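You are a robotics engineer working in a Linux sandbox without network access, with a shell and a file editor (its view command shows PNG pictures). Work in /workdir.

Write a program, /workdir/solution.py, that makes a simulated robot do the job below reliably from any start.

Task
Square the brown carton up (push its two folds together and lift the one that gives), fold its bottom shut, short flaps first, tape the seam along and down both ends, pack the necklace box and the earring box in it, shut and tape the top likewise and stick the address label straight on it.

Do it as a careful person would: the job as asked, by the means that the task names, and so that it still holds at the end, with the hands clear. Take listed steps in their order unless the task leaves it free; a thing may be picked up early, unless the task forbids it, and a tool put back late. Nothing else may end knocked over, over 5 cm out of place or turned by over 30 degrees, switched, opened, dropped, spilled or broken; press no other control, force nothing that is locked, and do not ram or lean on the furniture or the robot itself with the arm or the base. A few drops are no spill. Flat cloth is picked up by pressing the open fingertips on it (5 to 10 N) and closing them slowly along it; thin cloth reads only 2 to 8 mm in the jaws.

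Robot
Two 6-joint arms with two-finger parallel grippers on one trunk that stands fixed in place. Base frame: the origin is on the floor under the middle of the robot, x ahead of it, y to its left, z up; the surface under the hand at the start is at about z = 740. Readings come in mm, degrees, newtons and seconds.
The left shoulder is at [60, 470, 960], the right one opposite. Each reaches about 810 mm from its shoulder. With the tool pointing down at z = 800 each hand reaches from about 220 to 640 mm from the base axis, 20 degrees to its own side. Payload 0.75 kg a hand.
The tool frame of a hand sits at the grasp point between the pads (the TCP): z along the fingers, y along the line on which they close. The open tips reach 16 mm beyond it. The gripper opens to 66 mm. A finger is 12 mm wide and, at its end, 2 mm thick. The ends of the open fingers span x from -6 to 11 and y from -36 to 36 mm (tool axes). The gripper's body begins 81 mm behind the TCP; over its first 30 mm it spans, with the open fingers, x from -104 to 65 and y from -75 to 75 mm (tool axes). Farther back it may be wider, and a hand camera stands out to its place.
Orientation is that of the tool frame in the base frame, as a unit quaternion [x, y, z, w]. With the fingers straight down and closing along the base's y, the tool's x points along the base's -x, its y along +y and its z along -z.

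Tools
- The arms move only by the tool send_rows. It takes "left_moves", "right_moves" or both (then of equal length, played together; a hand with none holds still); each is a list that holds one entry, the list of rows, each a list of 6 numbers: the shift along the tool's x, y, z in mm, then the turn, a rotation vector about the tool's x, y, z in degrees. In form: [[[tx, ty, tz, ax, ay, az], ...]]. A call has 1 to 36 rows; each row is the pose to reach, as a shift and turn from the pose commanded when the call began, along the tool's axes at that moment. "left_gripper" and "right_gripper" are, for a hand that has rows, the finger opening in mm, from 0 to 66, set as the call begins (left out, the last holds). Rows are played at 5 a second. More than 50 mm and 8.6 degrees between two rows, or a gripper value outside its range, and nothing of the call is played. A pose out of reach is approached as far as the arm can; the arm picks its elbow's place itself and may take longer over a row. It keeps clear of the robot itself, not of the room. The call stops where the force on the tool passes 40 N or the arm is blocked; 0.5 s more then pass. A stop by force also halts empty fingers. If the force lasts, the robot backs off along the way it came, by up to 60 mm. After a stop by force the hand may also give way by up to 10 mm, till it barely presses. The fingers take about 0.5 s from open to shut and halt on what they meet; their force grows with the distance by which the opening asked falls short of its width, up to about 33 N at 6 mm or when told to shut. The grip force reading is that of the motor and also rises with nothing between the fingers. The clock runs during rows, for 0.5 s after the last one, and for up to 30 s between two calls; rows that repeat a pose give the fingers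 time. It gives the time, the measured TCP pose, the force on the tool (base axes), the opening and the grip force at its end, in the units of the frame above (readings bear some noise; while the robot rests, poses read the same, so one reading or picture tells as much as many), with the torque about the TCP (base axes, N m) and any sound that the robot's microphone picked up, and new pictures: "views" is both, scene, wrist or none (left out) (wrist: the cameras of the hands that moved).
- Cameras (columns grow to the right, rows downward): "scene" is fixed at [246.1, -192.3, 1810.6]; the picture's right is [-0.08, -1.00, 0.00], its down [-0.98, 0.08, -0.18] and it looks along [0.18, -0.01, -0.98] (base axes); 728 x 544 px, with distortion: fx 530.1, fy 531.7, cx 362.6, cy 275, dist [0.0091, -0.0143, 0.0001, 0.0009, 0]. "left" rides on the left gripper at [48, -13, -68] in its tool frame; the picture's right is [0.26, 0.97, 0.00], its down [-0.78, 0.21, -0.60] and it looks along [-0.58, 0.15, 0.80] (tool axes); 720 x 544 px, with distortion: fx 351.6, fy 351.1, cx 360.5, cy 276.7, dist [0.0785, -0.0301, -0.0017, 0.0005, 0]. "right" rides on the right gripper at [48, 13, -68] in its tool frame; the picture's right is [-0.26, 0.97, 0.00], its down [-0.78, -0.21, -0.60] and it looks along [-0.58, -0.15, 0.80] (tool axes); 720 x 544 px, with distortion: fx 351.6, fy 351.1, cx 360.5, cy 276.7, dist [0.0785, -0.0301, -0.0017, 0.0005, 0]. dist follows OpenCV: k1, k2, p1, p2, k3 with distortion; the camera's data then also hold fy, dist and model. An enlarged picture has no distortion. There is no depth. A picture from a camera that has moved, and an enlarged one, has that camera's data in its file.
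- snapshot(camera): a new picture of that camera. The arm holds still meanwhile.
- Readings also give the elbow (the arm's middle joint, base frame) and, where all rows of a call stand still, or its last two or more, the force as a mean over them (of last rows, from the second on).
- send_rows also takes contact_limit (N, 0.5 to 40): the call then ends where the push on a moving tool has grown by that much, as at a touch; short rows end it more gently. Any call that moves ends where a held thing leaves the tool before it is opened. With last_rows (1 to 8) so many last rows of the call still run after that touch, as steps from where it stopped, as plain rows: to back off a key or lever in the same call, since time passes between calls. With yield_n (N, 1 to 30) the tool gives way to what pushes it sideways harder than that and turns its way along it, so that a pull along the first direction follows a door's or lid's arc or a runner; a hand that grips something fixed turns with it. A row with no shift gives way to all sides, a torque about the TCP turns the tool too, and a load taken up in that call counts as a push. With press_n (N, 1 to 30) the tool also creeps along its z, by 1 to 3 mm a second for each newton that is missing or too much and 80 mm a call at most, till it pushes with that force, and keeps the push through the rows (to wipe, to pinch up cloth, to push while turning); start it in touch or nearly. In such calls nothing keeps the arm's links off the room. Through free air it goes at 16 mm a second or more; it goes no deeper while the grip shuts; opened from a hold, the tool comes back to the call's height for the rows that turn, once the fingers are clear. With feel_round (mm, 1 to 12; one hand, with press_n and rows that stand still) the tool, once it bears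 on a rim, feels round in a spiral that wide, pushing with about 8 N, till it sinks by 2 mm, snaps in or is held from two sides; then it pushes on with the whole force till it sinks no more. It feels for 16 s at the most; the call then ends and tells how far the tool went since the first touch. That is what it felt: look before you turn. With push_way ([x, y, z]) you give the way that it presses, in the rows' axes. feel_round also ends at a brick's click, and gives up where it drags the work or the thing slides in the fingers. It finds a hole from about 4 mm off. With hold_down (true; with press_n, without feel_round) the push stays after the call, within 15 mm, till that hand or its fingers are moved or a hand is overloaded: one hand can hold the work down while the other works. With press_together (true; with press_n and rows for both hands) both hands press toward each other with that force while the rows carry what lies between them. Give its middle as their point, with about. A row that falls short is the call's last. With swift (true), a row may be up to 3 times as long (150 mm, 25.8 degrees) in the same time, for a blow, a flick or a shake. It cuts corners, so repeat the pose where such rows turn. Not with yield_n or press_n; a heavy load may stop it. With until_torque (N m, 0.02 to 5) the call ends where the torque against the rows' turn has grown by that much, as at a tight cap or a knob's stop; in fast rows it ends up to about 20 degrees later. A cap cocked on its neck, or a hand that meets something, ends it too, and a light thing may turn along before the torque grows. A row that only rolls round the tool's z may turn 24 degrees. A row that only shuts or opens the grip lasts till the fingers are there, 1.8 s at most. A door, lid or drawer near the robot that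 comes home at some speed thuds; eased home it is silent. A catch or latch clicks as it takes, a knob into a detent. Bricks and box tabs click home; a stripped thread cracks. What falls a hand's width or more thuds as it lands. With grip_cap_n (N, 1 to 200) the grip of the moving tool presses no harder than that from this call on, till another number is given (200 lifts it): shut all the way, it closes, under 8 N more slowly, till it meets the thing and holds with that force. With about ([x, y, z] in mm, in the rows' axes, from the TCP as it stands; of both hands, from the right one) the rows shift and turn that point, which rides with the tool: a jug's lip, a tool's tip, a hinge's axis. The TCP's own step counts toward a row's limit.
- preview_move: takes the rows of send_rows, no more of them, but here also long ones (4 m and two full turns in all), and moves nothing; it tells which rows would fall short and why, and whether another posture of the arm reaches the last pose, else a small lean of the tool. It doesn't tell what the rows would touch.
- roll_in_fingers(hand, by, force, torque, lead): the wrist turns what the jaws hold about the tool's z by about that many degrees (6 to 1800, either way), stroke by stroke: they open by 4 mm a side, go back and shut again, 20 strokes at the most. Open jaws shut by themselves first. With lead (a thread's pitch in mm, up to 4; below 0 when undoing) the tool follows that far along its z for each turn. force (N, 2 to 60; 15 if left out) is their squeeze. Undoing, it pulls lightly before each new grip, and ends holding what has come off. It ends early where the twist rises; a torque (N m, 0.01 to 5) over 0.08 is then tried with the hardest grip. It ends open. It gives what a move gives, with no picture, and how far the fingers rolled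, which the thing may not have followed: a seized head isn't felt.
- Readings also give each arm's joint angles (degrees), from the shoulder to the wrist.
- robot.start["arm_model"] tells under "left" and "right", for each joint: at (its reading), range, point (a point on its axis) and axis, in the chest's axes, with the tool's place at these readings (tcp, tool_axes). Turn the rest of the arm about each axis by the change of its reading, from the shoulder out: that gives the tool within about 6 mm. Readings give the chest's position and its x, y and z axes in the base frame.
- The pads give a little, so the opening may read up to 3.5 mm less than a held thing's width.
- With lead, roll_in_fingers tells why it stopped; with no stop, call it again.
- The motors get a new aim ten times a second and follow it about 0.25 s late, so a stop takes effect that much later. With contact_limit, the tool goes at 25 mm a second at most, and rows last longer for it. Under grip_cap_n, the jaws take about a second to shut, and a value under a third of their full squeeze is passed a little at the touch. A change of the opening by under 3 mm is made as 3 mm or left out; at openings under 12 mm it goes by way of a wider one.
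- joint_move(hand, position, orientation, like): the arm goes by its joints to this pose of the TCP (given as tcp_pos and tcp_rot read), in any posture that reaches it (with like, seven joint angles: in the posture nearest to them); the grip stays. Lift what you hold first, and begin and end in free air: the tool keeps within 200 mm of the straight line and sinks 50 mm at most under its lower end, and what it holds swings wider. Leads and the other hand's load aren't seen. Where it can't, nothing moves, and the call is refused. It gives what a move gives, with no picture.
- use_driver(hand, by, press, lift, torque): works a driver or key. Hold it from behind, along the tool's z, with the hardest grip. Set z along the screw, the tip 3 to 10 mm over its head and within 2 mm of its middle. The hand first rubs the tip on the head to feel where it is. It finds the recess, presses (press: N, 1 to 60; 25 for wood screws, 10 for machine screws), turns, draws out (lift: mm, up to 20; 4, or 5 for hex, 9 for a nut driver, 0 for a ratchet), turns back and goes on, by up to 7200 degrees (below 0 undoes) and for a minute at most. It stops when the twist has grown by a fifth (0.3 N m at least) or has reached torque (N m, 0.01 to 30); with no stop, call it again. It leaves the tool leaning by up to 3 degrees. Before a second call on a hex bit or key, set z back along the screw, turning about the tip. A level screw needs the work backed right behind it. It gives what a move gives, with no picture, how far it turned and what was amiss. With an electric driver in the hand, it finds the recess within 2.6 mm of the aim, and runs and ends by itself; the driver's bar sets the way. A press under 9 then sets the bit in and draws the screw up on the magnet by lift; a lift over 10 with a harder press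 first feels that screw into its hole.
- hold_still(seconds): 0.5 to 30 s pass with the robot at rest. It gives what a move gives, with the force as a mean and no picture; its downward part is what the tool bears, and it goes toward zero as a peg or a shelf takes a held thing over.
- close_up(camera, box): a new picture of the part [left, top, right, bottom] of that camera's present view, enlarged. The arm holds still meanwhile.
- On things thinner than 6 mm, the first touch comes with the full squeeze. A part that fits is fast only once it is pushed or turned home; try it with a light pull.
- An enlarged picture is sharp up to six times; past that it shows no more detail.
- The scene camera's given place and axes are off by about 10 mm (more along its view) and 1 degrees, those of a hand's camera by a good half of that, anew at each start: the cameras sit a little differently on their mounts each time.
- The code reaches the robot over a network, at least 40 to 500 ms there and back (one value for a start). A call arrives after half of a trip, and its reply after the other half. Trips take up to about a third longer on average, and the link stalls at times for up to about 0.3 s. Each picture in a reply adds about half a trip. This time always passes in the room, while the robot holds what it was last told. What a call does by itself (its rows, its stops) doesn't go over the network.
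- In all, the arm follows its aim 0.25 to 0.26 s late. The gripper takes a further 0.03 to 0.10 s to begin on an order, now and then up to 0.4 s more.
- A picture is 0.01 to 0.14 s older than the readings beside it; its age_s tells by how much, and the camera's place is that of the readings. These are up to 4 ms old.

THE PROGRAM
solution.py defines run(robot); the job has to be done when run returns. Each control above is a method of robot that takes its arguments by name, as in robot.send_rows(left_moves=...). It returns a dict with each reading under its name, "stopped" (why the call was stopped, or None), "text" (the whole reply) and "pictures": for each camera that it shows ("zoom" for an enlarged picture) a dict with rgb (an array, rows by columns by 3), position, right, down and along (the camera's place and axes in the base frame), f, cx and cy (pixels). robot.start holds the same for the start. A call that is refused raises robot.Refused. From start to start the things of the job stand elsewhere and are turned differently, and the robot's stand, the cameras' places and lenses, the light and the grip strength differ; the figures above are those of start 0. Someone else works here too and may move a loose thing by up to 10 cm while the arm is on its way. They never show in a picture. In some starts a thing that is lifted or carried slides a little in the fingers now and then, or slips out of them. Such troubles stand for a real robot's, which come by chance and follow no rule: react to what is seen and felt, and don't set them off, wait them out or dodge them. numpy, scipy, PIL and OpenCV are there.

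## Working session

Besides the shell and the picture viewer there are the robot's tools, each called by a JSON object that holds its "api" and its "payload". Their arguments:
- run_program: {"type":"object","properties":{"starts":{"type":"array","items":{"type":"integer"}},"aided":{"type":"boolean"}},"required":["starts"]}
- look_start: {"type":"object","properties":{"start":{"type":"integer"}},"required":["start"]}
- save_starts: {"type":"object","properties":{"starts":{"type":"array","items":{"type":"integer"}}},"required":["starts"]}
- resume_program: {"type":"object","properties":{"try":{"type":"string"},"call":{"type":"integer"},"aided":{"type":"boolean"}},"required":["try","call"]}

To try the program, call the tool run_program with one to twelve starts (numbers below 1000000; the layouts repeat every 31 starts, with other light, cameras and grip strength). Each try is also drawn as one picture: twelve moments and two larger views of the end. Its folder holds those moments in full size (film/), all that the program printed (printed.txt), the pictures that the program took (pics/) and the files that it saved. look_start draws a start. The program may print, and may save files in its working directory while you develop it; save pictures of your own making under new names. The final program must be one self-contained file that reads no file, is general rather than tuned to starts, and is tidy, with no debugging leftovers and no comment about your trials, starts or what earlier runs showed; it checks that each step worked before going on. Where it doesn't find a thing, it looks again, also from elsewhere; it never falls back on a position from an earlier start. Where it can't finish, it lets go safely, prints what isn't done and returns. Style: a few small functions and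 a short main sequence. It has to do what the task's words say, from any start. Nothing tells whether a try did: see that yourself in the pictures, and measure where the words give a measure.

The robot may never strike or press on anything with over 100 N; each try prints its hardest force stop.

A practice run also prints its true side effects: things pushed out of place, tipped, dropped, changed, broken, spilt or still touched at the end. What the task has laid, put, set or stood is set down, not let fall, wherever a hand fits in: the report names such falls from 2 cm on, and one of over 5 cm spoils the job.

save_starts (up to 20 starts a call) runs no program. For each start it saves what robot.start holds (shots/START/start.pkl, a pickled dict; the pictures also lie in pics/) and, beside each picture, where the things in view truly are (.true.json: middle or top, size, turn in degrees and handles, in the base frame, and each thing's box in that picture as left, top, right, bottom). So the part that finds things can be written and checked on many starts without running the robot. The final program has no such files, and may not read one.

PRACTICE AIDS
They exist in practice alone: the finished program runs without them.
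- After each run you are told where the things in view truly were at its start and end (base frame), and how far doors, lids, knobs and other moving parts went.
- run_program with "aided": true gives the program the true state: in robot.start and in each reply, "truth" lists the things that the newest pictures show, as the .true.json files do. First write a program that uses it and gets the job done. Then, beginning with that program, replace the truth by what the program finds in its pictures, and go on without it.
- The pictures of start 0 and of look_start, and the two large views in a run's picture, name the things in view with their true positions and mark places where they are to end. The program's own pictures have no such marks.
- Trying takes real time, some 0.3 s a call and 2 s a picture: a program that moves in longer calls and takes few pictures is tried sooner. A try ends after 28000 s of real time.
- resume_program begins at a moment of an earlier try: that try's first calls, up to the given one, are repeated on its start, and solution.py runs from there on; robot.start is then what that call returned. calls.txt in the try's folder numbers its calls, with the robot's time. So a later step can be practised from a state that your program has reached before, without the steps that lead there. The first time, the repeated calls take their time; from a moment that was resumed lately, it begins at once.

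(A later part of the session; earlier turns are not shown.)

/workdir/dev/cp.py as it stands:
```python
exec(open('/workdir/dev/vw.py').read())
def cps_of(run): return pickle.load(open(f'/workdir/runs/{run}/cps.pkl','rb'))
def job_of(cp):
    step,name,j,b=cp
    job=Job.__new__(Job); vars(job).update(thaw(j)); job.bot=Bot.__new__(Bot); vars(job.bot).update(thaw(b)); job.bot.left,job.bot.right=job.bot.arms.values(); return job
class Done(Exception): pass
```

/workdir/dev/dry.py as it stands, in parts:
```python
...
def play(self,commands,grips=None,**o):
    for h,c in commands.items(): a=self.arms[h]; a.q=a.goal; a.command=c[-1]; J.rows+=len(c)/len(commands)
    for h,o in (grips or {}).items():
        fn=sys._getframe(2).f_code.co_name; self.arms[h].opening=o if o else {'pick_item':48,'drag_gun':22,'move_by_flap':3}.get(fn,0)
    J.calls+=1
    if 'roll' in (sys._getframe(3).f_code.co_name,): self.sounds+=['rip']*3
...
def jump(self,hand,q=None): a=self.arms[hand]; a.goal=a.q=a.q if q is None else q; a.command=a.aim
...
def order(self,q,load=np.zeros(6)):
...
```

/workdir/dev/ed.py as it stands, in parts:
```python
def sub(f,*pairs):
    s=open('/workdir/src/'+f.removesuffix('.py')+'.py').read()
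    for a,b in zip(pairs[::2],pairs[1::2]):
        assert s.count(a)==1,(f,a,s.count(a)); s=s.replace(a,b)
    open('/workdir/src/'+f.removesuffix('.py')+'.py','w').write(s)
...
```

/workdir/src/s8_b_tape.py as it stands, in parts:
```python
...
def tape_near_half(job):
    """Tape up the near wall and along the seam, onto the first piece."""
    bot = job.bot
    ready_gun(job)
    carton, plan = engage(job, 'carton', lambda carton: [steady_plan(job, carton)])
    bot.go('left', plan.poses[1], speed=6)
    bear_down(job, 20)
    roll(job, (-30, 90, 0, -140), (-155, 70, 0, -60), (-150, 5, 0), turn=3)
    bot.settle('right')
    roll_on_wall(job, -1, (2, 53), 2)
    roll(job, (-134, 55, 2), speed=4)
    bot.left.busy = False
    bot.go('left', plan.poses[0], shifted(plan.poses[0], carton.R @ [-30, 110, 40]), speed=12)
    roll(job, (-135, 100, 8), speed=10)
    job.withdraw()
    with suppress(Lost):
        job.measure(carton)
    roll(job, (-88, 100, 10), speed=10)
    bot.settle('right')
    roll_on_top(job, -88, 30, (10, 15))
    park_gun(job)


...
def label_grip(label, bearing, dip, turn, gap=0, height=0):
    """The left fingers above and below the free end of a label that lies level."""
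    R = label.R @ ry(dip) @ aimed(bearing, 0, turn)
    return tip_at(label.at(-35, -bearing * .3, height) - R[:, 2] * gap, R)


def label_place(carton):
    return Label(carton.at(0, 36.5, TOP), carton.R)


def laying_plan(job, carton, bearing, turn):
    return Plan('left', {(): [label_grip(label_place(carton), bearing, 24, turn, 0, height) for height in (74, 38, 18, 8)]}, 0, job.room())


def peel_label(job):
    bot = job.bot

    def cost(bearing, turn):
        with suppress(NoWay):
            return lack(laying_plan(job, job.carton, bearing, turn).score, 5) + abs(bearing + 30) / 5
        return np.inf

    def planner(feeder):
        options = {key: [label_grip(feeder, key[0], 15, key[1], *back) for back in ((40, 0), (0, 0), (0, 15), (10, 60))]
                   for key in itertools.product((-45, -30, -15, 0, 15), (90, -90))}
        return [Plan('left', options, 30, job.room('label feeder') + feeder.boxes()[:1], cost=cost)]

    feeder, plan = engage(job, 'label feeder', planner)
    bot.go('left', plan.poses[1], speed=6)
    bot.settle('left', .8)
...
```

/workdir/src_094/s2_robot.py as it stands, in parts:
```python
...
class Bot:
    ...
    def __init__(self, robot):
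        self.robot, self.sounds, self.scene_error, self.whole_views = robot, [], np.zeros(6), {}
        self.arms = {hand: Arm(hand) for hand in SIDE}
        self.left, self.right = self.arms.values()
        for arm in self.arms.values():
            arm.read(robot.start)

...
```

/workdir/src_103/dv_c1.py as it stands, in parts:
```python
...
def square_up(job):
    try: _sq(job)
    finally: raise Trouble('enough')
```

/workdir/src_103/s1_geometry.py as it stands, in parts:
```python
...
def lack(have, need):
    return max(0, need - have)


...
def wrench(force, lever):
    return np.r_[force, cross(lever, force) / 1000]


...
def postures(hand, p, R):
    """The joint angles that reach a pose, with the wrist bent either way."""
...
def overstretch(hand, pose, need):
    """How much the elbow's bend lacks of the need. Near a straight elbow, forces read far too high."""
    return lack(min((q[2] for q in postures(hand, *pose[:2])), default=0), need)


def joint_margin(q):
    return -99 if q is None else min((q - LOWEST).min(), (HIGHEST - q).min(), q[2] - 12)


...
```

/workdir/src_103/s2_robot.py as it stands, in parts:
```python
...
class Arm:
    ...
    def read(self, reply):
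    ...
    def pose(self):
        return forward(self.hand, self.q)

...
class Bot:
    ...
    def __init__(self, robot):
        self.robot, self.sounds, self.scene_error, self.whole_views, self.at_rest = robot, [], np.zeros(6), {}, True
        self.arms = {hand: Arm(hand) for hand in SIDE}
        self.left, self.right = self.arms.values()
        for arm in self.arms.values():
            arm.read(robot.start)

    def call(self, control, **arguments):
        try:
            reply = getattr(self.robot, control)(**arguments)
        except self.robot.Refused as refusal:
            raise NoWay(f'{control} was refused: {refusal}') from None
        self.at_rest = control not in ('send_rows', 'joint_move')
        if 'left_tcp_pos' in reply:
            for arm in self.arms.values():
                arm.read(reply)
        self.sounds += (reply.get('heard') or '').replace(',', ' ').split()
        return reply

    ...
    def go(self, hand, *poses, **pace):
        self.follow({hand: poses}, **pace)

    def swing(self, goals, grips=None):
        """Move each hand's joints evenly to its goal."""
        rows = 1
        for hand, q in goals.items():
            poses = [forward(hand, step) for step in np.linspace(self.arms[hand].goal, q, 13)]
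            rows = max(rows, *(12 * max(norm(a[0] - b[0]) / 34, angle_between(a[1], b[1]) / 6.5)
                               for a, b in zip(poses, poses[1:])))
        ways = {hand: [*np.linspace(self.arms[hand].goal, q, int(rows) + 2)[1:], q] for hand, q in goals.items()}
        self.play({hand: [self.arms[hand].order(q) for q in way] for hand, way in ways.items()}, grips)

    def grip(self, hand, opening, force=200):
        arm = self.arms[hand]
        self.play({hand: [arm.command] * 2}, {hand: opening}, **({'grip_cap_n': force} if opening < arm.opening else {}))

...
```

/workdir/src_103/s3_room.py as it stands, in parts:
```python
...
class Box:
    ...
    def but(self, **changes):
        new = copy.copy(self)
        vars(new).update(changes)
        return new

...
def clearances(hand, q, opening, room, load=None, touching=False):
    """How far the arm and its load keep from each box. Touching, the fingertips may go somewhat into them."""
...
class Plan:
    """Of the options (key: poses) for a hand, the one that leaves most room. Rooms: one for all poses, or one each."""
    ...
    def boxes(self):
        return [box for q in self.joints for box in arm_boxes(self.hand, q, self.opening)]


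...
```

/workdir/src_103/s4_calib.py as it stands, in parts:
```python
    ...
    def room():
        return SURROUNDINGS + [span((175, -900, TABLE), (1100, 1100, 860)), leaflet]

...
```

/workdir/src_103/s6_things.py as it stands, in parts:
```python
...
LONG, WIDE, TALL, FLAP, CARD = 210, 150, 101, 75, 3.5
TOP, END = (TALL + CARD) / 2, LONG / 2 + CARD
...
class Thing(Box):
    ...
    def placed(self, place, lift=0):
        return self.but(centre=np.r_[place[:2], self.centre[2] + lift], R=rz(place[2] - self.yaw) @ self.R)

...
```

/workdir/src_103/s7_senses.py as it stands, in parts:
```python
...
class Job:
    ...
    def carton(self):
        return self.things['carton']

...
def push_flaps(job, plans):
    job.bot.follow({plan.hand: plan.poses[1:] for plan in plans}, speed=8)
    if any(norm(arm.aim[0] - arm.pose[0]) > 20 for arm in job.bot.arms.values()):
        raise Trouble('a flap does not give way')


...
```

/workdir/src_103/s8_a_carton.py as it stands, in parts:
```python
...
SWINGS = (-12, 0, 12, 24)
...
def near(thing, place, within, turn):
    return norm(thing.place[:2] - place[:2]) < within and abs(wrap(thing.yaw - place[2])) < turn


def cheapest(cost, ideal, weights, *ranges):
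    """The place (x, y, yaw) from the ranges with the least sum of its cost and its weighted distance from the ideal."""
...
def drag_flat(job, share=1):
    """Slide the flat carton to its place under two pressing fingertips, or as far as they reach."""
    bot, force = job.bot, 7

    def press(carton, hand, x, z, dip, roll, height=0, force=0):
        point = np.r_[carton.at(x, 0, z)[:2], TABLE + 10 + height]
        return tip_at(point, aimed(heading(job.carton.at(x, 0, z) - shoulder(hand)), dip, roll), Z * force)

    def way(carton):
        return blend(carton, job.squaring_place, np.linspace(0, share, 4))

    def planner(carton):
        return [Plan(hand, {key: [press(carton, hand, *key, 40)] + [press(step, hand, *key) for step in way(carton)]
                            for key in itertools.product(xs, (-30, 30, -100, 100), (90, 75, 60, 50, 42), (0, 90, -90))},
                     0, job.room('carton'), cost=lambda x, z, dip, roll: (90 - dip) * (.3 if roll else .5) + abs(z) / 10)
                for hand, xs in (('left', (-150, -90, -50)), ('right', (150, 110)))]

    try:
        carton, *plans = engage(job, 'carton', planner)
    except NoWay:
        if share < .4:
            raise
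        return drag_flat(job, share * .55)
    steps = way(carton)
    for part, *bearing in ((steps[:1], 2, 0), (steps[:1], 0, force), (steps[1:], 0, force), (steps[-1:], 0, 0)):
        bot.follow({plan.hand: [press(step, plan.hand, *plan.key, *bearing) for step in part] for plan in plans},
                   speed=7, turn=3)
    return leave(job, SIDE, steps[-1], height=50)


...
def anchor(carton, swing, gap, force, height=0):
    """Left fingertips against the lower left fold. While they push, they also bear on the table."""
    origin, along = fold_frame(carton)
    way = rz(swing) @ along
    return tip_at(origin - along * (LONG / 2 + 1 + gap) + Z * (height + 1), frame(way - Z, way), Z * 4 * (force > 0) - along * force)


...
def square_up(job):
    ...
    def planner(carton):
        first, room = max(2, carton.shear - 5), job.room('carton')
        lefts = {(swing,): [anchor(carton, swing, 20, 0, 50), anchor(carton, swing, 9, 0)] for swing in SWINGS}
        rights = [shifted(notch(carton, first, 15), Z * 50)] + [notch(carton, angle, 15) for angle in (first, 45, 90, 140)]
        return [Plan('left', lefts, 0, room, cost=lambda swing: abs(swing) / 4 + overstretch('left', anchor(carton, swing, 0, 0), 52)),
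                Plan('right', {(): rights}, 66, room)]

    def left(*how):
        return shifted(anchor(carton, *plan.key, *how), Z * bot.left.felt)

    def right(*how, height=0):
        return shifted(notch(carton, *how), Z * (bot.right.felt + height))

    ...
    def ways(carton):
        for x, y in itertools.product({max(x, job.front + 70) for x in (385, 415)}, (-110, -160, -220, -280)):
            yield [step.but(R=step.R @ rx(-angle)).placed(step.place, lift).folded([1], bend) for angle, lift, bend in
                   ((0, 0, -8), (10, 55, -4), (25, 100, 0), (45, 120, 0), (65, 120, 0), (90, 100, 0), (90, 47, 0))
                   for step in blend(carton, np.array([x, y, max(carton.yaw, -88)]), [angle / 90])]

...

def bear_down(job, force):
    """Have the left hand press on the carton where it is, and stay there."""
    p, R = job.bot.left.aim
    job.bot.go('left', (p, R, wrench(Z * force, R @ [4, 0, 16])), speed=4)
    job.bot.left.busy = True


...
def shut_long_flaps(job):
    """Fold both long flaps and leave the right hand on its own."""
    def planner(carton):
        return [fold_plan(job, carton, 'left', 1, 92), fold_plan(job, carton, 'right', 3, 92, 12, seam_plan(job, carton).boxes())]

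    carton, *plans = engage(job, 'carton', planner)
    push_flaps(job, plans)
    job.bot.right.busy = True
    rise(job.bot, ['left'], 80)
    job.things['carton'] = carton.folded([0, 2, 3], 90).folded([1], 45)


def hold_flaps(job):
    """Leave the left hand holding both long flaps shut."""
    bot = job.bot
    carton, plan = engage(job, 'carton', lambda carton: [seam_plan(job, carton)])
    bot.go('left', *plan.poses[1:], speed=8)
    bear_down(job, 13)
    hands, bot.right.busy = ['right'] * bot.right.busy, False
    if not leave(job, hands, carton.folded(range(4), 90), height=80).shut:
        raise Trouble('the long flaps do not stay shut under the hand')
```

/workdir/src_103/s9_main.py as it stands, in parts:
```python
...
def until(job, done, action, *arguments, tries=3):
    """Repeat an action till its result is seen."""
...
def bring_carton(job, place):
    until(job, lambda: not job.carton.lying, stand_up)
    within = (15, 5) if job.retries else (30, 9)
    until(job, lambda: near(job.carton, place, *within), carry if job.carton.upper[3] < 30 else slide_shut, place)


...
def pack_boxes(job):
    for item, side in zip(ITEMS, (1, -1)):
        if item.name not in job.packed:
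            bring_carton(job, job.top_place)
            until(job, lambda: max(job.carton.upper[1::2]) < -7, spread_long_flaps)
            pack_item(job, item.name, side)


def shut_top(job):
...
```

```bash
cd /workdir; cat > /tmp/v.py <<'E'
import sys; sys.path.insert(0,'/workdir'); exec(open('/workdir/dev/cp.py').read())
def m(c): return [round(max([joint_margin(q) for q in postures('left',*anchor(c,sw,0,0,-3)[:2])[:1]],default=-99),1) for sw in SWINGS]
for d in sorted(glob.glob('runs/10[0-4]_*')):
    run=d.split('/')[1]
    try: cps=cps_of(run)
    except Exception: continue
    for k,cp in cps.items():
        if cp[1]=='square_up':
            job=job_of(cp); a=m(job.carton)
            if max(a[:3])<12: print(run,job.squaring_place,job.carton.place-job.squaring_place,'at place',m(job.carton.placed(job.squaring_place)),'actual',a)
E
OMP_NUM_THREADS=1 python3 /tmp/v.py; grep -h "plan square_up l" runs/10[0-4]_*/log.txt | awk '{print $NF}' | sort | uniq -c; python3 - <<'E'
import pickle
s=pickle.load(open('/workdir/shots/0/start.pkl','rb')); print([j['range'] for j in s['arm_model']['left']['joints']] if 'joints' in s['arm_model']['left'] else s['arm_model']['left'])
E
sed -n 95,175p src/s6_things.py
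```

```text
100_start0 [ 465. -280.  -90.] [-1.   0.6  0.3] at place [np.float64(-0.7), np.float64(5.9), np.float64(9.6), np.float64(11.5)] actual [np.float64(0.0), np.float64(5.9), np.float64(10.0), np.float64(11.7)]
100_start11 [ 465. -190.  -90.] [1.4 3.1 0.3] at place [np.float64(9.4), np.float64(9.3), np.float64(10.9), np.float64(18.5)] actual [np.float64(9.9), np.float64(9.9), np.float64(11.9), np.float64(20.2)]
100_start12 [ 465. -280.  -90.] [-1.   7.1 -0.4] at place [np.float64(-0.7), np.float64(5.9), np.float64(9.6), np.float64(11.5)] actual [np.float64(0.4), np.float64(3.7), np.float64(10.6), np.float64(12.5)]
100_start12 [ 465. -280.  -90.] [-1.   7.3 -0.5] at place [np.float64(-0.7), np.float64(5.9), np.float64(9.6), np.float64(11.5)] actual [np.float64(0.4), np.float64(3.7), np.float64(10.5), np.float64(12.4)]
100_start21 [ 405. -350.  -90.] [ 8.3 -0.5 -0.2] at place [np.float64(-8.3), np.float64(0.5), np.float64(4.2), np.float64(5.4)] actual [-99, np.float64(-1.3), np.float64(2.9), np.float64(4.3)]
100_start5 [ 465. -280.  -90.] [6.  1.4 1.3] at place [np.float64(-0.7), np.float64(5.9), np.float64(9.6), np.float64(11.5)] actual [np.float64(-0.0), np.float64(6.2), np.float64(9.8), np.float64(11.5)]
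100_start9 [ 465. -280.  -90.] [2.4 3.9 0.4] at place [np.float64(-0.7), np.float64(5.9), np.float64(9.6), np.float64(11.5)] actual [np.float64(0.2), np.float64(5.4), np.float64(10.1), np.float64(11.9)]
101_start33 [ 465. -190.  -90.] [ 0.6 -0.2  0.3] at place [np.float64(9.4), np.float64(9.3), np.float64(10.9), np.float64(18.5)] actual [np.float64(9.3), np.float64(9.2), np.float64(11.0), np.float64(18.8)]
101_start34 [ 465. -280.  -90.] [ 3.3  1.4 -0.3] at place [np.float64(-0.7), np.float64(5.9), np.float64(9.6), np.float64(11.5)] actual [np.float64(-1.7), np.float64(5.3), np.float64(9.2), np.float64(11.2)]
101_start37 [ 465. -190.  -90.] [-0.7  1.3 -0.3] at place [np.float64(9.4), np.float64(9.3), np.float64(10.9), np.float64(18.5)] actual [np.float64(9.6), np.float64(9.5), np.float64(11.2), np.float64(18.7)]
101_start39 [ 465. -290.  -90.] [1.3 1.3 0.2] at place [np.float64(-3.5), np.float64(4.0), np.float64(8.0), np.float64(9.9)] actual [np.float64(-3.3), np.float64(4.2), np.float64(8.1), np.float64(10.0)]
101_start44 [ 450. -200.  -90.] [-0.4 -1.4  0.1] at place [np.float64(9.6), np.float64(9.7), np.float64(12.0), np.float64(21.8)] actual [np.float64(9.4), np.float64(9.5), np.float64(11.7), np.float64(21.6)]
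103_start18 [ 465. -280.  -90.] [ 4.8  2.1 -0.2] at place [np.float64(-0.7), np.float64(5.9), np.float64(9.6), np.float64(11.5)] actual [np.float64(-1.6), np.float64(5.3), np.float64(9.2), np.float64(11.2)]
103_start23 [ 465. -290.  -90.] [11.6  1.   1.7] at place [np.float64(-3.5), np.float64(4.0), np.float64(8.0), np.float64(9.9)] actual [np.float64(-3.8), np.float64(3.7), np.float64(7.6), np.float64(9.3)]
103_start25 [ 465. -280.  -90.] [1.6 4.6 0.4] at place [np.float64(-0.7), np.float64(5.9), np.float64(9.6), np.float64(11.5)] actual [np.float64(0.6), np.float64(5.0), np.float64(10.3), np.float64(12.1)]
103_start26 [ 465. -280.  -90.] [2.5 2.8 0.8] at place [np.float64(-0.7), np.float64(5.9), np.float64(9.6), np.float64(11.5)] actual [np.float64(0.4), np.float64(5.8), np.float64(10.1), np.float64(11.9)]
103_start46 [ 450. -200.  -90.] [ 0.   0.  -0.3] at place [np.float64(9.6), np.float64(9.7), np.float64(12.0), np.float64(21.8)] actual [np.float64(9.5), np.float64(9.5), np.float64(11.6), np.float64(20.8)]
104_start18 [ 465. -280.  -90.] [4.7 4.5 0.3] at place [np.float64(-0.7), np.float64(5.9), np.float64(9.6), np.float64(11.5)] actual [np.float64(-0.3), np.float64(5.6), np.float64(9.9), np.float64(11.7)]
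104_start23 [ 465. -290.  -90.] [9.8 0.6 1.6] at place [np.float64(-3.5), np.float64(4.0), np.float64(8.0), np.float64(9.9)] actual [np.float64(-3.6), np.float64(3.8), np.float64(7.7), np.float64(9.4)]
104_start32 [ 450. -200.  -90.] [10.   3.2  0.6] at place [np.float64(9.6), np.float64(9.7), np.float64(12.0), np.float64(21.8)] actual [np.float64(8.9), np.float64(8.9), np.float64(10.7), np.float64(19.5)]
104_start36 [ 465. -280.  -90.] [4.6 2.5 0.2] at place [np.float64(-0.7), np.float64(5.9), np.float64(9.6), np.float64(11.5)] actual [np.float64(-1.0), np.float64(5.7), np.float64(9.5), np.float64(11.4)]
104_start40 [ 465. -280.  -90.] [1.7 2.5 0. ] at place [np.float64(-0.7), np.float64(5.9), np.float64(9.6), np.float64(11.5)] actual [np.float64(-0.5), np.float64(5.7), np.float64(9.8), np.float64(11.6)]
104_start43 [ 465. -280.  -90.] [-2.9  5.1  0. ] at place [np.float64(-0.7), np.float64(5.9), np.float64(9.6), np.float64(11.5)] actual [np.float64(0.6), np.float64(4.1), np.float64(10.7), np.float64(12.5)]
104_start52 [ 405. -360.  -90.] [ 9.  -1.  -0.9] at place [-99, np.float64(-2.4), np.float64(1.8), np.float64(3.1)] actual [-99, np.float64(-6.2), np.float64(-0.4), np.float64(1.4)]
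104_start52 [ 405. -360.  -90.] [ 9.4 -1.  -0.9] at place [-99, np.float64(-2.4), np.float64(1.8), np.float64(3.1)] actual [-99, np.float64(-6.3), np.float64(-0.5), np.float64(1.3)]
     40 (0,)
      9 (12,)
{'at': [60.24, 15.22, 0.0, 70.07, -0.02, 95.45, 60.13], 'range': [[-175.0, 175.0], [-104.0, 70.0], [0.0, 0.0], [2.0, 178.0], [-175.0, 175.0], [-105.0, 126.0], [-175.0, 175.0]], 'point': [[60.0, 470.0, -48.0], [60.0, 470.0, 0.0], [60.0, 470.0, 0.0], [127.6, 351.8, 273.8], [226.6, 178.7, 290.3], [276.0, 92.2, 298.5], [275.4, 93.4, 193.7]], 'axis': [[0.0, 0.0, -1.0], [0.8681, 0.4964, 0.0], [0.0, 0.0, 0.0], [0.8681, 0.4964, 0.0], [-0.4948, 0.8651, -0.0821], [0.8681, 0.4965, 0.0003], [0.0061, -0.0113, 0.9999]], 'slides': [False, False, False, False, False, False, False], 'tcp': [274.9, 94.5, 98.7], 'tool_axes': [[-1.0, 0.001, 0.0053], [0.0011, 0.9999, 0.0113], [-0.0053, 0.0113, -0.9999]]}
        super().__init__((0, 0, TABLE + 29), np.eye(3), (307, 125, 58))

    @property
    def upside_down(self):
        return self.R[2, 2] < -.9

    def parts(self):
        return [span((-153, -30, -17), (-27, -6, 17)), span((-14, -44, -29), (92, 61, 29)), span((90, -60, -29), (153, -20, 29))]

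    def look(self):
        handle = span((-153, -30, -15), (-27, -6, 15))
        roll = [Box((39, 8.8, 1), rz(turn), (90, 52, 48)) for turn in (0, 60, 120)]
        rims = [(39, 8.8, 25, 52.5), (39, 8.8, -23, 52.5), (39, 8.8, 25, 36), (*ROLLER[:2], 25, 12, 12), (*ROLLER[:2], -25, 12, 12)]
        faces = [(-90 + x, -18 + 12 * cos(a), 15 * sin(a)) for x in range(-55, 56, 10) for a in (0, 90, 180, 270)]
        plate = [(x, y, -28) for x, y in ((-36, -32), (98, -43), (141, -53), (147, -43), (70, 26), (-36, 22))]
        sketch = Sketch([handle, span((-36, -36, -28), (76, 22, -26))] + roll,
                        box_lines(handle) + ring(plate) + [line for rim in rims for line in ring(circle(*rim))],
                        [(np.array(faces), 'red', .3), (np.vstack([circle(39, 8.8, z, 26) for z in (25, -23)]), 'red', .3)], 4)
        return sketch.moved(Z * 2, ry(4)) if self.upside_down else sketch

    def variants(self):
        return [Gun().but(R=rx(roll)).placed(self.place) for roll in (0, 180)]


class Carton(Thing):
    """x runs along the seam and z out of the end that is in work. Sides 0 and 2 are the short walls, at +x and -x.

    shear is the angle between the walls; upper and lower are the flaps' angles at +z and -z, 0 when open, 90 when shut.
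    """
    name = 'carton'

    def __init__(self):
        super().__init__((0, 0, 0), rx(90), (LONG, WIDE, TALL + 2 * FLAP))
        self.upper, self.lower, self.shear = (0, 0, 0, 0), (0, 0, 0, 0), 2

    @property
    def lying(self):
        return abs(self.R[2, 1]) > .7

    @property
    def shut(self):
        return min(self.upper[1::2]) > 75

    @property
    def fair_fit(self):
        """Flat, its creases hardly show."""
        return .25 if self.shear < 20 else .33

    def folded(self, sides, angle):
        return self.but(upper=tuple(angle if side in sides else old for side, old in enumerate(self.upper)))

    def turned_over(self):
        return self.but(R=rz(self.yaw), upper=(0,) * 4, lower=(90,) * 4).resting()

    def variants(self):
        if self.lower[0]:
            return [self, self.but(upper=(50,) * 4)]
        lying, standing = (self.but(R=rz(self.yaw) @ rx(roll)).resting() for roll in (90, 0))
        if min(self.upper) > 70:
            return [standing, self.but(R=rz(self.yaw) @ rx(-90)).resting(), self.turned_over(), lying, standing.folded(LONG_FLAPS, 30)]
        if self.lying:
            return [lying.but(shear=shear).resting() for shear in (2, 25, 50, 75, 95)] + [standing.but(shear=90)]
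        return [standing, standing.but(upper=(50,) * 4), lying]

    def resting(self):
        """The same, on the table."""
        lowest = min(box.centre[2] - np.abs(box.R[2]) @ box.half for box in self.boxes())
        return self.placed(self.place, TABLE - lowest)

    def wall(self, side):
        """A wall's middle, its axes with x outward, and its width, in the carton's frame."""
        short, lean = side in SHORT_FLAPS, self.shear - 90
        axes = rz(90 * side + lean * short)
        inner = rz(90 * side) @ X * LONG / 2 if short else rz(90 * side + lean) @ X * WIDE / 2
        return inner + axes[:, 0] * CARD / 2, axes, WIDE if short else LONG

    def flap(self, side, angle, end=1):
        """A flap's hinge and its axes, x outward and z toward its free edge, in the carton's frame."""
        middle, axes, _ = self.wall(side)
        return middle + Z * end * (TALL / 2 - CARD * (side in SHORT_FLAPS)), axes @ rx(90 - 90 * end) @ ry(-angle)
```

```bash
cd /workdir; cp -r src src_104; cat > /tmp/e.py <<'E'
exec(open('dev/ed.py').read())
sub('s2_robot', '''        self.play({hand: [self.arms[hand].order(q) for q in way] for hand, way in ways.items()}, grips)
''','''        self.play({hand: [self.arms[hand].order(q) for q in way] for hand, way in ways.items()}, grips)
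        for hand, q in goals.items():
            if self.fell_short or np.abs(self.arms[hand].q - q).max() > 12:
                self.jump(hand, q)
''',
'''        self.at_rest = control not in ('send_rows', 'joint_move')
''','''        self.at_rest, self.fell_short = control not in ('send_rows', 'joint_move'), 'out of reach' in reply['text']
''',
'''        self.robot, self.sounds, self.scene_error, self.whole_views, self.at_rest = robot, [], np.zeros(6), {}, True
''','''        self.robot, self.sounds, self.scene_error, self.whole_views = robot, [], np.zeros(6), {}
        self.at_rest, self.fell_short = True, False
''')
E
python3 /tmp/e.py; grep -n "swing(" src/s*.py; grep -n "def calibrate" -A50 src/s4_calib.py; sed -n 1,200p dev/dry.py
```

```text
src/s2_robot.py:127:    def swing(self, goals, grips=None):
src/s3_room.py:191:        bot.swing({hand: via}, None if opening is None else {hand: opening})
src/s4_calib.py:117:    bot.swing(PARKED)
99:def calibrate(bot, aside):
100-    """Look at the leaflet from many postures to learn how arms and cameras truly stand. Gives its bulk."""
101-    leaflet, matches = Box((740, -200, 870), leaflet_axes(), (500, 305, 10)), []
102-
103-    def room():
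104-        return SURROUNDINGS + [span((175, -900, TABLE), (1100, 1100, 860)), leaflet]
105-
106-    def glance(hand, place, roll, dip=12):
107-        for q in postures(hand, *eye_pose(hand, place, leaflet.at(0, -30, 0), roll, dip))[:1]:
108-            if joint_margin(q) > 2 and clearances(hand, q, 66, room()).min() > 20:
109-                travel(bot, hand, q, room())
110-                return bot.view(hand)
111-        return None
112-
113-    def add(view):
114-        match = view and match_leaflet(first, view, leaflet)
115-        matches.extend([(view, *match)] if match else [])
116-
117-    bot.swing(PARKED)
118-    first = glance('right', (300, aside - 250, 1040), 0, 20)
119-    for hand, glances in GLANCES.items():
120-        for place, roll in glances:
121-            add(glance(hand, place, roll))
122-            if len(matches) == 2:
123-                leaflet = fit_errors(first, matches, leaflet.centre)[1]
124-        travel(bot, hand, PARKED[hand], room())
125-    add(bot.view('scene', bot.view().box_round(leaflet.skin())))
126-    cameras = [view.camera for view, _, _ in matches]
127-    if min(cameras.count('left'), cameras.count('right'), 5 * cameras.count('scene')) < 5:
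128-        raise Trouble('the leaflet was not seen well enough to calibrate the cameras')
129-    errors, leaflet, miss = fit_errors(first, matches, leaflet.centre)
130-    if miss > .6:
131-        raise Trouble('the views of the leaflet do not agree')
132-    bot.scene_error, = errors['scene']
133-    for hand, arm in bot.arms.items():
134-        arm.mount, arm.offsets, arm.footing = errors[hand]
135-        bot.wait(.5)
136-        bot.jump(hand)
137-    return leaflet
138-
139-
import os,sys,glob,pickle,time,traceback
for f in sorted(glob.glob('/workdir/src/s[0-9]_*.py')): exec(compile(open(f).read(),f,'exec'))
np.set_printoptions(precision=0, suppress=True, linewidth=200)
L=pickle.load(open('/workdir/dev/layouts.pkl','rb'))
EDGE={0:(250,250),1:(250,300),2:(250,300),3:(250,250),4:(250,300),5:(250,300),6:(250,300),7:(200,350),8:(250,300),9:(300,250),10:(300,350),11:(350,350),12:(300,300),13:(300,250),14:(250,300),15:(200,350),16:(300,350),17:(250,300),18:(250,300),19:(300,300),20:(300,250),21:(300,200),22:(250,400),23:(300,250),24:(250,350),25:(250,350),26:(300,250),27:(250,400),28:(250,300),29:(300,400),30:(250,300)}
GUNS={1:(435,-432,17),8:(486,-464,2),23:(569,-560,5),7:(424,-465,16),28:(457,-449,7),17:(483,-457,9),2:(480,-460,5),4:(480,-460,5),5:(470,-460,5),9:(530,-520,5),30:(480,-460,5),15:(440,-450,10),3:(470,-500,10)}
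class Fake:
    Refused=OSError
    def __init__(s,n): s.start=pickle.load(open(f'/workdir/shots/{n}/start.pkl','rb'))
def play(self,commands,grips=None,**o):
    for h,c in commands.items(): a=self.arms[h]; a.q=a.goal; a.command=c[-1]; J.rows+=len(c)/len(commands)
    for h,o in (grips or {}).items():
        fn=sys._getframe(2).f_code.co_name; self.arms[h].opening=o if o else {'pick_item':48,'drag_gun':22,'move_by_flap':3}.get(fn,0)
    J.calls+=1
    if 'roll' in (sys._getframe(3).f_code.co_name,): self.sounds+=['rip']*3
Bot.play=play
def jump(self,hand,q=None): a=self.arms[hand]; a.goal=a.q=a.q if q is None else q; a.command=a.aim
Bot.feel_table=lambda s,h,p: s.go(h,shifted(p,Z*8),shifted(p,Z*-3),shifted(p,Z*8))
Bot.jump=jump; Bot.wait=lambda s,t:None
_order=Arm.order
def order(self,q,load=np.zeros(6)):
    r=_order(self,q,load); J.k+=1
    if J.k%2==0 and J.things:
        fs=[]; f=sys._getframe(1)
        while f: fs.append(f.f_code.co_name); f=f.f_back
        fn=next((n for n in fs if n not in ('order','follow','go','<dictcomp>','<listcomp>','together','roll','dab','swing','settle')),'?')
        if fn!='travel':
            ld=skin(self.cargo()) if self.held else None
            groups={n:t.boxes() for n,t in J.things.items()}; groups['fixed']=J.fixed; groups['mate']=bulk(J.bot.arms[other(self.hand)])
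            for n,b in groups.items():
                if n=='carton' and (fn not in ('tape_far_half','tape_near_half','roll_on_wall','roll_on_top','land_roller','seat_gun','see_gun_seat','park_gun','take_gun','put_gun_down','drag_gun','flip_gun','peel_label','lay_label','press_label','rise','pick_item','set_item_down')): continue
                if n=='mate' and len(sys._getframe(1).f_locals.get('steps') or sys._getframe(2).f_locals.get('steps') or [])>1: continue
                if n in ('necklace box','earring box') and fn=='pick_item' or n=='tape gun' and fn in ('take_gun','put_gun_down','drag_gun','flip_gun','rise'): continue
                c=clearances(self.hand,q,self.opening,b,None if n=='carton' and 'roll' in fs or n=='fixed' and fn in('put_gun_down','take_gun','set_item_down','pick_item') else ld,True).min()
                k=(fn,self.hand[0],n[:6]); J.hits[k]=min(J.hits.get(k,99),c+(5 if fn=='rise' else 0))
        if 'label feeder' in J.things and fn not in ('peel_label',) and not J.label and not isinstance(self.held,Label):
            c=clearances(self.hand,q,self.opening,[J.things['label feeder'].boxes()[1].grown(-8)],skin(self.cargo()) if self.held else None).min()
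            k=(fn,self.hand[0],'TAB'); J.hits[k]=min(J.hits.get(k,99),c)
    return r
Arm.order=order
def measure(self,*g):
    r=g[2] if sys._getframe(2).f_code.co_name=='turn_over' else g[0]; self.things[r.name]=r; self.looks+=1; return r
Job.find=lambda s,t: s.measure(t.variants()[0] if sys._getframe(2).f_code.co_name=='flip_gun' else t)
_drag=drag_flat
def drag_flat(job,*a):
    job.hits['sweep',]=clearance(blend(job.carton,job.squaring_place,np.linspace(.1,1,10)),job.room('carton')[len(SURROUNDINGS):]); _drag(job,*a)
_slide=drag_gun
def drag_gun(job,place,*a):
    job.hits['gunsweep',]=min(job.hits.get(('gunsweep',),99),clearance(blend(job.things['tape gun'],place,np.linspace(.1,1,10)),job.room('tape gun')[len(SURROUNDINGS):])); return _slide(job,place,*a)
def fallen(job):
    for pl in ((450,-330,170),(520,-420,-80),(400,-560,100)):
        job.things['tape gun']=Gun().but(R=rx(180)).placed(pl); put_gun_back(job)
if os.environ.get('FLIP'): STEPS[2:]=[('flip',fallen)]
Job.measure=measure
def see_gun_seat(job): pass
def get_ready(job):
    l=L[job.n]
    for h in SIDE: job.bot.jump(h,WATCH[h])
    job.front,job.left_edge=EDGE[job.n][0]-5,EDGE[job.n][1]
    lf=l['leaflet']; job.leaflet=Box((lf[0]+20,lf[1],873),leaflet_axes(lf[2]),(500,305,10)); job.fixed+=[job.leaflet,span((175,job.left_edge+50,TABLE),(1100,1100,830))]
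    gun=job.gun0=Gun().placed(GUNS.get(job.n,l['gun']))
    for t in (Feeder().placed(l['feeder']),gun,ITEMS[0].placed(l['necklace']),ITEMS[1].placed(l['earring']),Carton().resting().placed(l['carton'])): job.things[t.name]=t
STEPS[0]=('look',get_ready)
def find_item(job,item): job.packed.add(item.name)
def is_taped(*a): return True
Bot.view=lambda *a: None
def see_gun_seat(job):
    arm=job.bot.right; arm.held=GUN_HELD
    for tilt in (45,0): roll(job,waiting(job,tilt),turn=3); J.j3=min(getattr(J,'j3',99),arm.q[2])
    if os.environ.get('NOD') and not sys.exc_info()[0]: raise Lost('x')
    if os.environ.get('NOD') and (sys._getframe(1).f_locals.get('friction') or 99)<30: arm.held=Gun().but(centre=PADS + ry(-42) @ [85, 18, 0], R=ry(-42))
_init=Plan.__init__
def init(self,*a,**k):
    _init(self,*a,**k); f=sys._getframe(1)
    while f.f_code.co_name in ('planner','<lambda>','engage','push_plan','fold_plan','<listcomp>'): f=f.f_back
    J.plans.append((f.f_code.co_name,self.hand[0],round(self.score),tuple(x for x in self.key if not isinstance(x,Box))))
Plan.__init__=init
def dry(n,verbose=False):
    global J
    J=Job(Fake(n)); J.n=n; J.k=J.rows=J.calls=J.looks=0; J.hits={}; J.plans=[]; t0=time.time(); out=''
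    for what,step in STEPS[:int(os.environ.get('LAST',99))]:
        try: step(J)
        except Trouble as e:
            tb=[f.name for f in traceback.extract_tb(e.__traceback__)][1:]; out=f'FAIL {what}: {e} {tb[-5:]}'; break
    print(n,'sq',J.squaring_place,'b',J.bottom_place,'top',J.top_place,'t',J.turning_place,'park'*int(J.gun_rest.place[1]!=J.gun0.place[1]),'staged',sum(p[0]=='set_item_down' for p in J.plans),f'{time.time()-t0:.0f}s',out)
    low={}
    for p in J.plans:
        if p[2]<-4: low[p[:2]]=min(low.get(p[:2],0),p[2])
    print('     low',{f'{k[0]}.{k[1]}':v for k,v in low.items()},'hits',{'.'.join(k):round(v) for k,v in J.hits.items() if v<(14 if k[-1]=='TAB' else 3)},'tilts',[p[3] for p in J.plans if p[0]=='best' and p[3][1]])
    if os.environ.get('KEYS'): print('   K',n,round(getattr(J,'j3',0)),[p[2:] for p in J.plans if p[0]==os.environ['KEYS']])
    if verbose:
        print('calls',J.calls,'rows',J.rows,'looks',J.looks)
        for p in J.plans: print('   ',p)
    sys.stdout.flush()
if __name__=='__main__':
    a=sys.argv[1:]; v='-v' in a; ns=[int(x) for x in a if x!='-v'] or range(31)
    if len(ns)>2:
        import multiprocessing as mp
        with mp.Pool(2) as p: p.map(dry,ns,1)
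    else:
        for n in ns: dry(n,v)
```

```bash
cd /workdir; cp src_104/s2_robot.py src/; cat > /tmp/e.py <<'E'
exec(open('dev/ed.py').read())
sub('s2_robot', '''        self.play({hand: [self.arms[hand].order(q) for q in way] for hand, way in ways.items()}, grips)
''','''        self.fell_short = False
        self.play({hand: [self.arms[hand].order(q) for q in way] for hand, way in ways.items()}, grips)
        if self.fell_short:
            for hand, q in goals.items():
                self.jump(hand, q)
''',
'''        self.at_rest = control not in ('send_rows', 'joint_move')
''','''        self.at_rest = control not in ('send_rows', 'joint_move')
        self.fell_short |= 'out of reach' in reply['text']
''',
'''        self.robot, self.sounds, self.scene_error, self.whole_views, self.at_rest = robot, [], np.zeros(6), {}, True
''','''        self.robot, self.sounds, self.scene_error, self.whole_views = robot, [], np.zeros(6), {}
        self.at_rest, self.fell_short = True, False
''')
sub('s8_a_carton',
'''def bear_down(job, force):
    """Have the left hand press on the carton where it is, and stay there."""
    p, R = job.bot.left.aim
    job.bot.go('left', (p, R, wrench(Z * force, R @ [4, 0, 16])), speed=4)
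    job.bot.left.busy = True
''','''def bear_down(job, hand, force):
    """Have a hand press on the carton where it is."""
    p, R = job.bot.arms[hand].aim
    job.bot.go(hand, (p, R, wrench(Z * force, R @ [4, 0, 16])), speed=4)
''',
'''    """Fold both long flaps and leave the right hand on its own."""
''','''    """Fold both long flaps and leave the right hand on its own. One that is creased already goes first and steadies the carton."""
''',
'''    carton, *plans = engage(job, 'carton', planner)
    push_flaps(job, plans)
    job.bot.right.busy = True
''','''    carton, *plans = engage(job, 'carton', planner)
    if abs(carton.upper[1] - carton.upper[3]) > 15 and min(carton.upper[1::2]) < 20:
        creased = plans.pop(int(carton.upper[3] > carton.upper[1]))
        push_flaps(job, [creased])
        bear_down(job, creased.hand, 12)
    push_flaps(job, plans)
    job.bot.right.busy = True
''',
'''    bear_down(job, 13)
    hands, bot.right.busy = ['right'] * bot.right.busy, False
''','''    bear_down(job, 'left', 13)
    hands, bot.left.busy, bot.right.busy = ['right'] * bot.right.busy, True, False
''',
'''        return [Plan('left', lefts, 0, room, cost=lambda swing: abs(swing) / 4 + overstretch('left', anchor(carton, swing, 0, 0), 52)),
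                Plan('right', {(): rights}, 66, room)]
''','''        return [Plan('left', lefts, 0, room, cost=lambda swing: abs(swing) / 4 + strain(anchor(carton, swing, 0, 0))),
                Plan('right', {(): rights}, 66, room)]

    def strain(pose):
        return overstretch('left', pose, 52) + 5 * lack(max(map(joint_margin, postures('left', *pose[:2])), default=0), 2.5)
''')
sub('s8_b_tape',
'''    bear_down(job, 20)
''','''    bear_down(job, 'left', 20)
    bot.left.busy = True
''',
'''    return Plan('left', {(): [label_grip(label_place(carton), bearing, 24, turn, 0, height) for height in (74, 38, 18, 8)]}, 0, job.room())


def peel_label(job):
    bot = job.bot

    def cost(bearing, turn):
        with suppress(NoWay):
            return lack(laying_plan(job, job.carton, bearing, turn).score, 5) + abs(bearing + 30) / 5
        return np.inf

    def planner(feeder):
        options = {key: [label_grip(feeder, key[0], 15, key[1], *back) for back in ((40, 0), (0, 0), (0, 15), (10, 60))]
                   for key in itertools.product((-45, -30, -15, 0, 15), (90, -90))}
        return [Plan('left', options, 30, job.room('label feeder') + feeder.boxes()[:1], cost=cost)]

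    feeder, plan = engage(job, 'label feeder', planner)
''','''    poses = [label_grip(label_place(carton), bearing, 24, turn, 0, height) for height in (74, 38, 18, 8)]
    return Plan('left', {(): poses}, 0, job.room('carton') + carton.boxes())


def peeling_plan(job, feeder, carton):
    def cost(bearing, turn):
        with suppress(NoWay):
            return lack(laying_plan(job, carton, bearing, turn).score, 5) + abs(bearing + 30) / 5
        return np.inf

    options = {key: [label_grip(feeder, key[0], 15, key[1], *back) for back in ((40, 0), (0, 0), (0, 15), (10, 60))]
               for key in itertools.product((-45, -30, -15, 0, 15), (90, -90))}
    solid = carton.but(half=np.array([END, WIDE / 2 + CARD, TOP]) + 5)
    return Plan('left', options, 30, job.room('label feeder', 'carton') + [feeder.boxes()[0], solid], cost=cost)


def labelling_place(job):
    """Where the carton leaves the left hand room at the feeder and is still within its reach."""
    def cost(place):
        with suppress(NoWay):
            return lack(peeling_plan(job, job.things['label feeder'], job.carton.placed(place)).score, 2) + lack(place[0], job.front + 60)
        return 99

    x, y, yaw = here = job.carton.place
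    return cheapest(cost, here, (.04, .04, .1), x + np.array([-40, -20, 0, 20]), y + np.array([-60, -40, -20, 0]), yaw + np.array([-15, 0]))


def peel_label(job):
    bot = job.bot
    feeder, plan = engage(job, 'label feeder', lambda feeder: [peeling_plan(job, feeder, job.carton)])
''')
sub('s9_main',
'''            bring_carton(job, job.top_place)
            peel_label(job)
''','''            bring_carton(job, job.top_place)
            place = labelling_place(job)
            until(job, lambda: near(job.carton, place, 14, 7), slide_shut, place)
            peel_label(job)
''')
E
python3 /tmp/e.py; cat > /tmp/v.py <<'E'
import sys,time; sys.path.insert(0,'/workdir'); exec(open('/workdir/dev/cp.py').read())
for d in sorted(glob.glob('runs/10[0-4]_*')):
    run=d.split('/')[1]
    try: cps=cps_of(run)
    except Exception: continue
    for k,cp in cps.items():
        if cp[1]=='peel_label':
            job=job_of(cp); f=job.things['label feeder']; t0=time.time()
            try: s0=peeling_plan(job,f,job.carton).score
            except NoWay: s0=-99
            if s0>6: continue
            pl=labelling_place(job); p=peeling_plan(job,f,job.carton.placed(pl))
            print(run,job.front,job.carton.place,round(s0),pl-job.carton.place,p.key,round(p.score),'carton',[round(clearances('left',q,30,job.carton.placed(pl).boxes()).min()) for q in p.joints],round(time.time()-t0,1))
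        if cp[1]=='square_up' and run=='104_start52':
            job=job_of(cp); _e=engage
            def engage(job,name,planner):
                p=planner(job.things[name])[0]; print('SQ',p.key,p.score,[round(clearances('left',q,0,job.room('carton'),None,True).min()) for q in p.joints]); raise Done
            try: square_up(job)
            except Done: pass
            engage=_e
E
OMP_NUM_THREADS=1 python3 /tmp/v.py
```

```text
100_start0 241 [407.  -24.3 -51.6] -99 [-40. -60.   0.] (-45, -90) -11 carton [0, 23, 23, 31] 2.4
100_start0 241 [392.9 -46.4 -52.4] -99 [-40. -60.   0.] (-45, -90) 10 carton [23, 46, 46, 55] 2.3
100_start16 292 [405.1 -26.1 -50.7] -25 [-20. -40.   0.] (-45, -90) 9 carton [27, 34, 34, 52] 1.0
100_start21 298 [378.5 -45.3 -51.5] -17 [-20. -60.   0.] (-30, -90) 10 carton [19, 18, 18, 42] 2.8
100_start9 295 [399.2 -28.9 -51.4] -1 [  0. -20.   0.] (-15, -90) 4 carton [22, 40, 40, 55] 0.4
101_start34 244 [409.9 -30.3 -49.8] -14 [-40.   0.   0.] (-30, -90) 15 carton [23, 31, 33, 57] 0.8
101_start44 289 [401.7 -41.  -52.7] 5 [0. 0. 0.] (-30, 90) 5 carton [61, 24, 27, 64] 0.4
103_start20 298 [399.  -37.2 -51.7] -5 [  0. -20.   0.] (-15, -90) 7 carton [21, 21, 23, 51] 0.9
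103_start26 295 [405.4 -28.7 -50.9] -9 [ 20. -20.   0.] (-45, 90) 8 carton [61, 22, 25, 54] 1.1
104_start23 295 [406.5 -26.9 -49.1] 1 [0. 0. 0.] (-45, 90) 1 carton [32, 11, 13, 24] 0.6
104_start40 295 [421.6 -30.3 -49.4] -10 [  0. -20.   0.] (-15, -90) 3 carton [16, 26, 26, 47] 0.6
104_start47 295 [412.5 -24.7 -51.2] -99 [-20. -40.   0.] (-45, -90) 8 carton [20, 31, 31, 49] 1.0
104_start47 295 [394.2 -44.3 -52.5] -8 [  0. -20.   0.] (-45, -90) 4 carton [16, 30, 30, 46] 0.3
SQ (24,) -12.525998504252613 [60, 17]
SQ (24,) -12.919095619628767 [60, 17]
```

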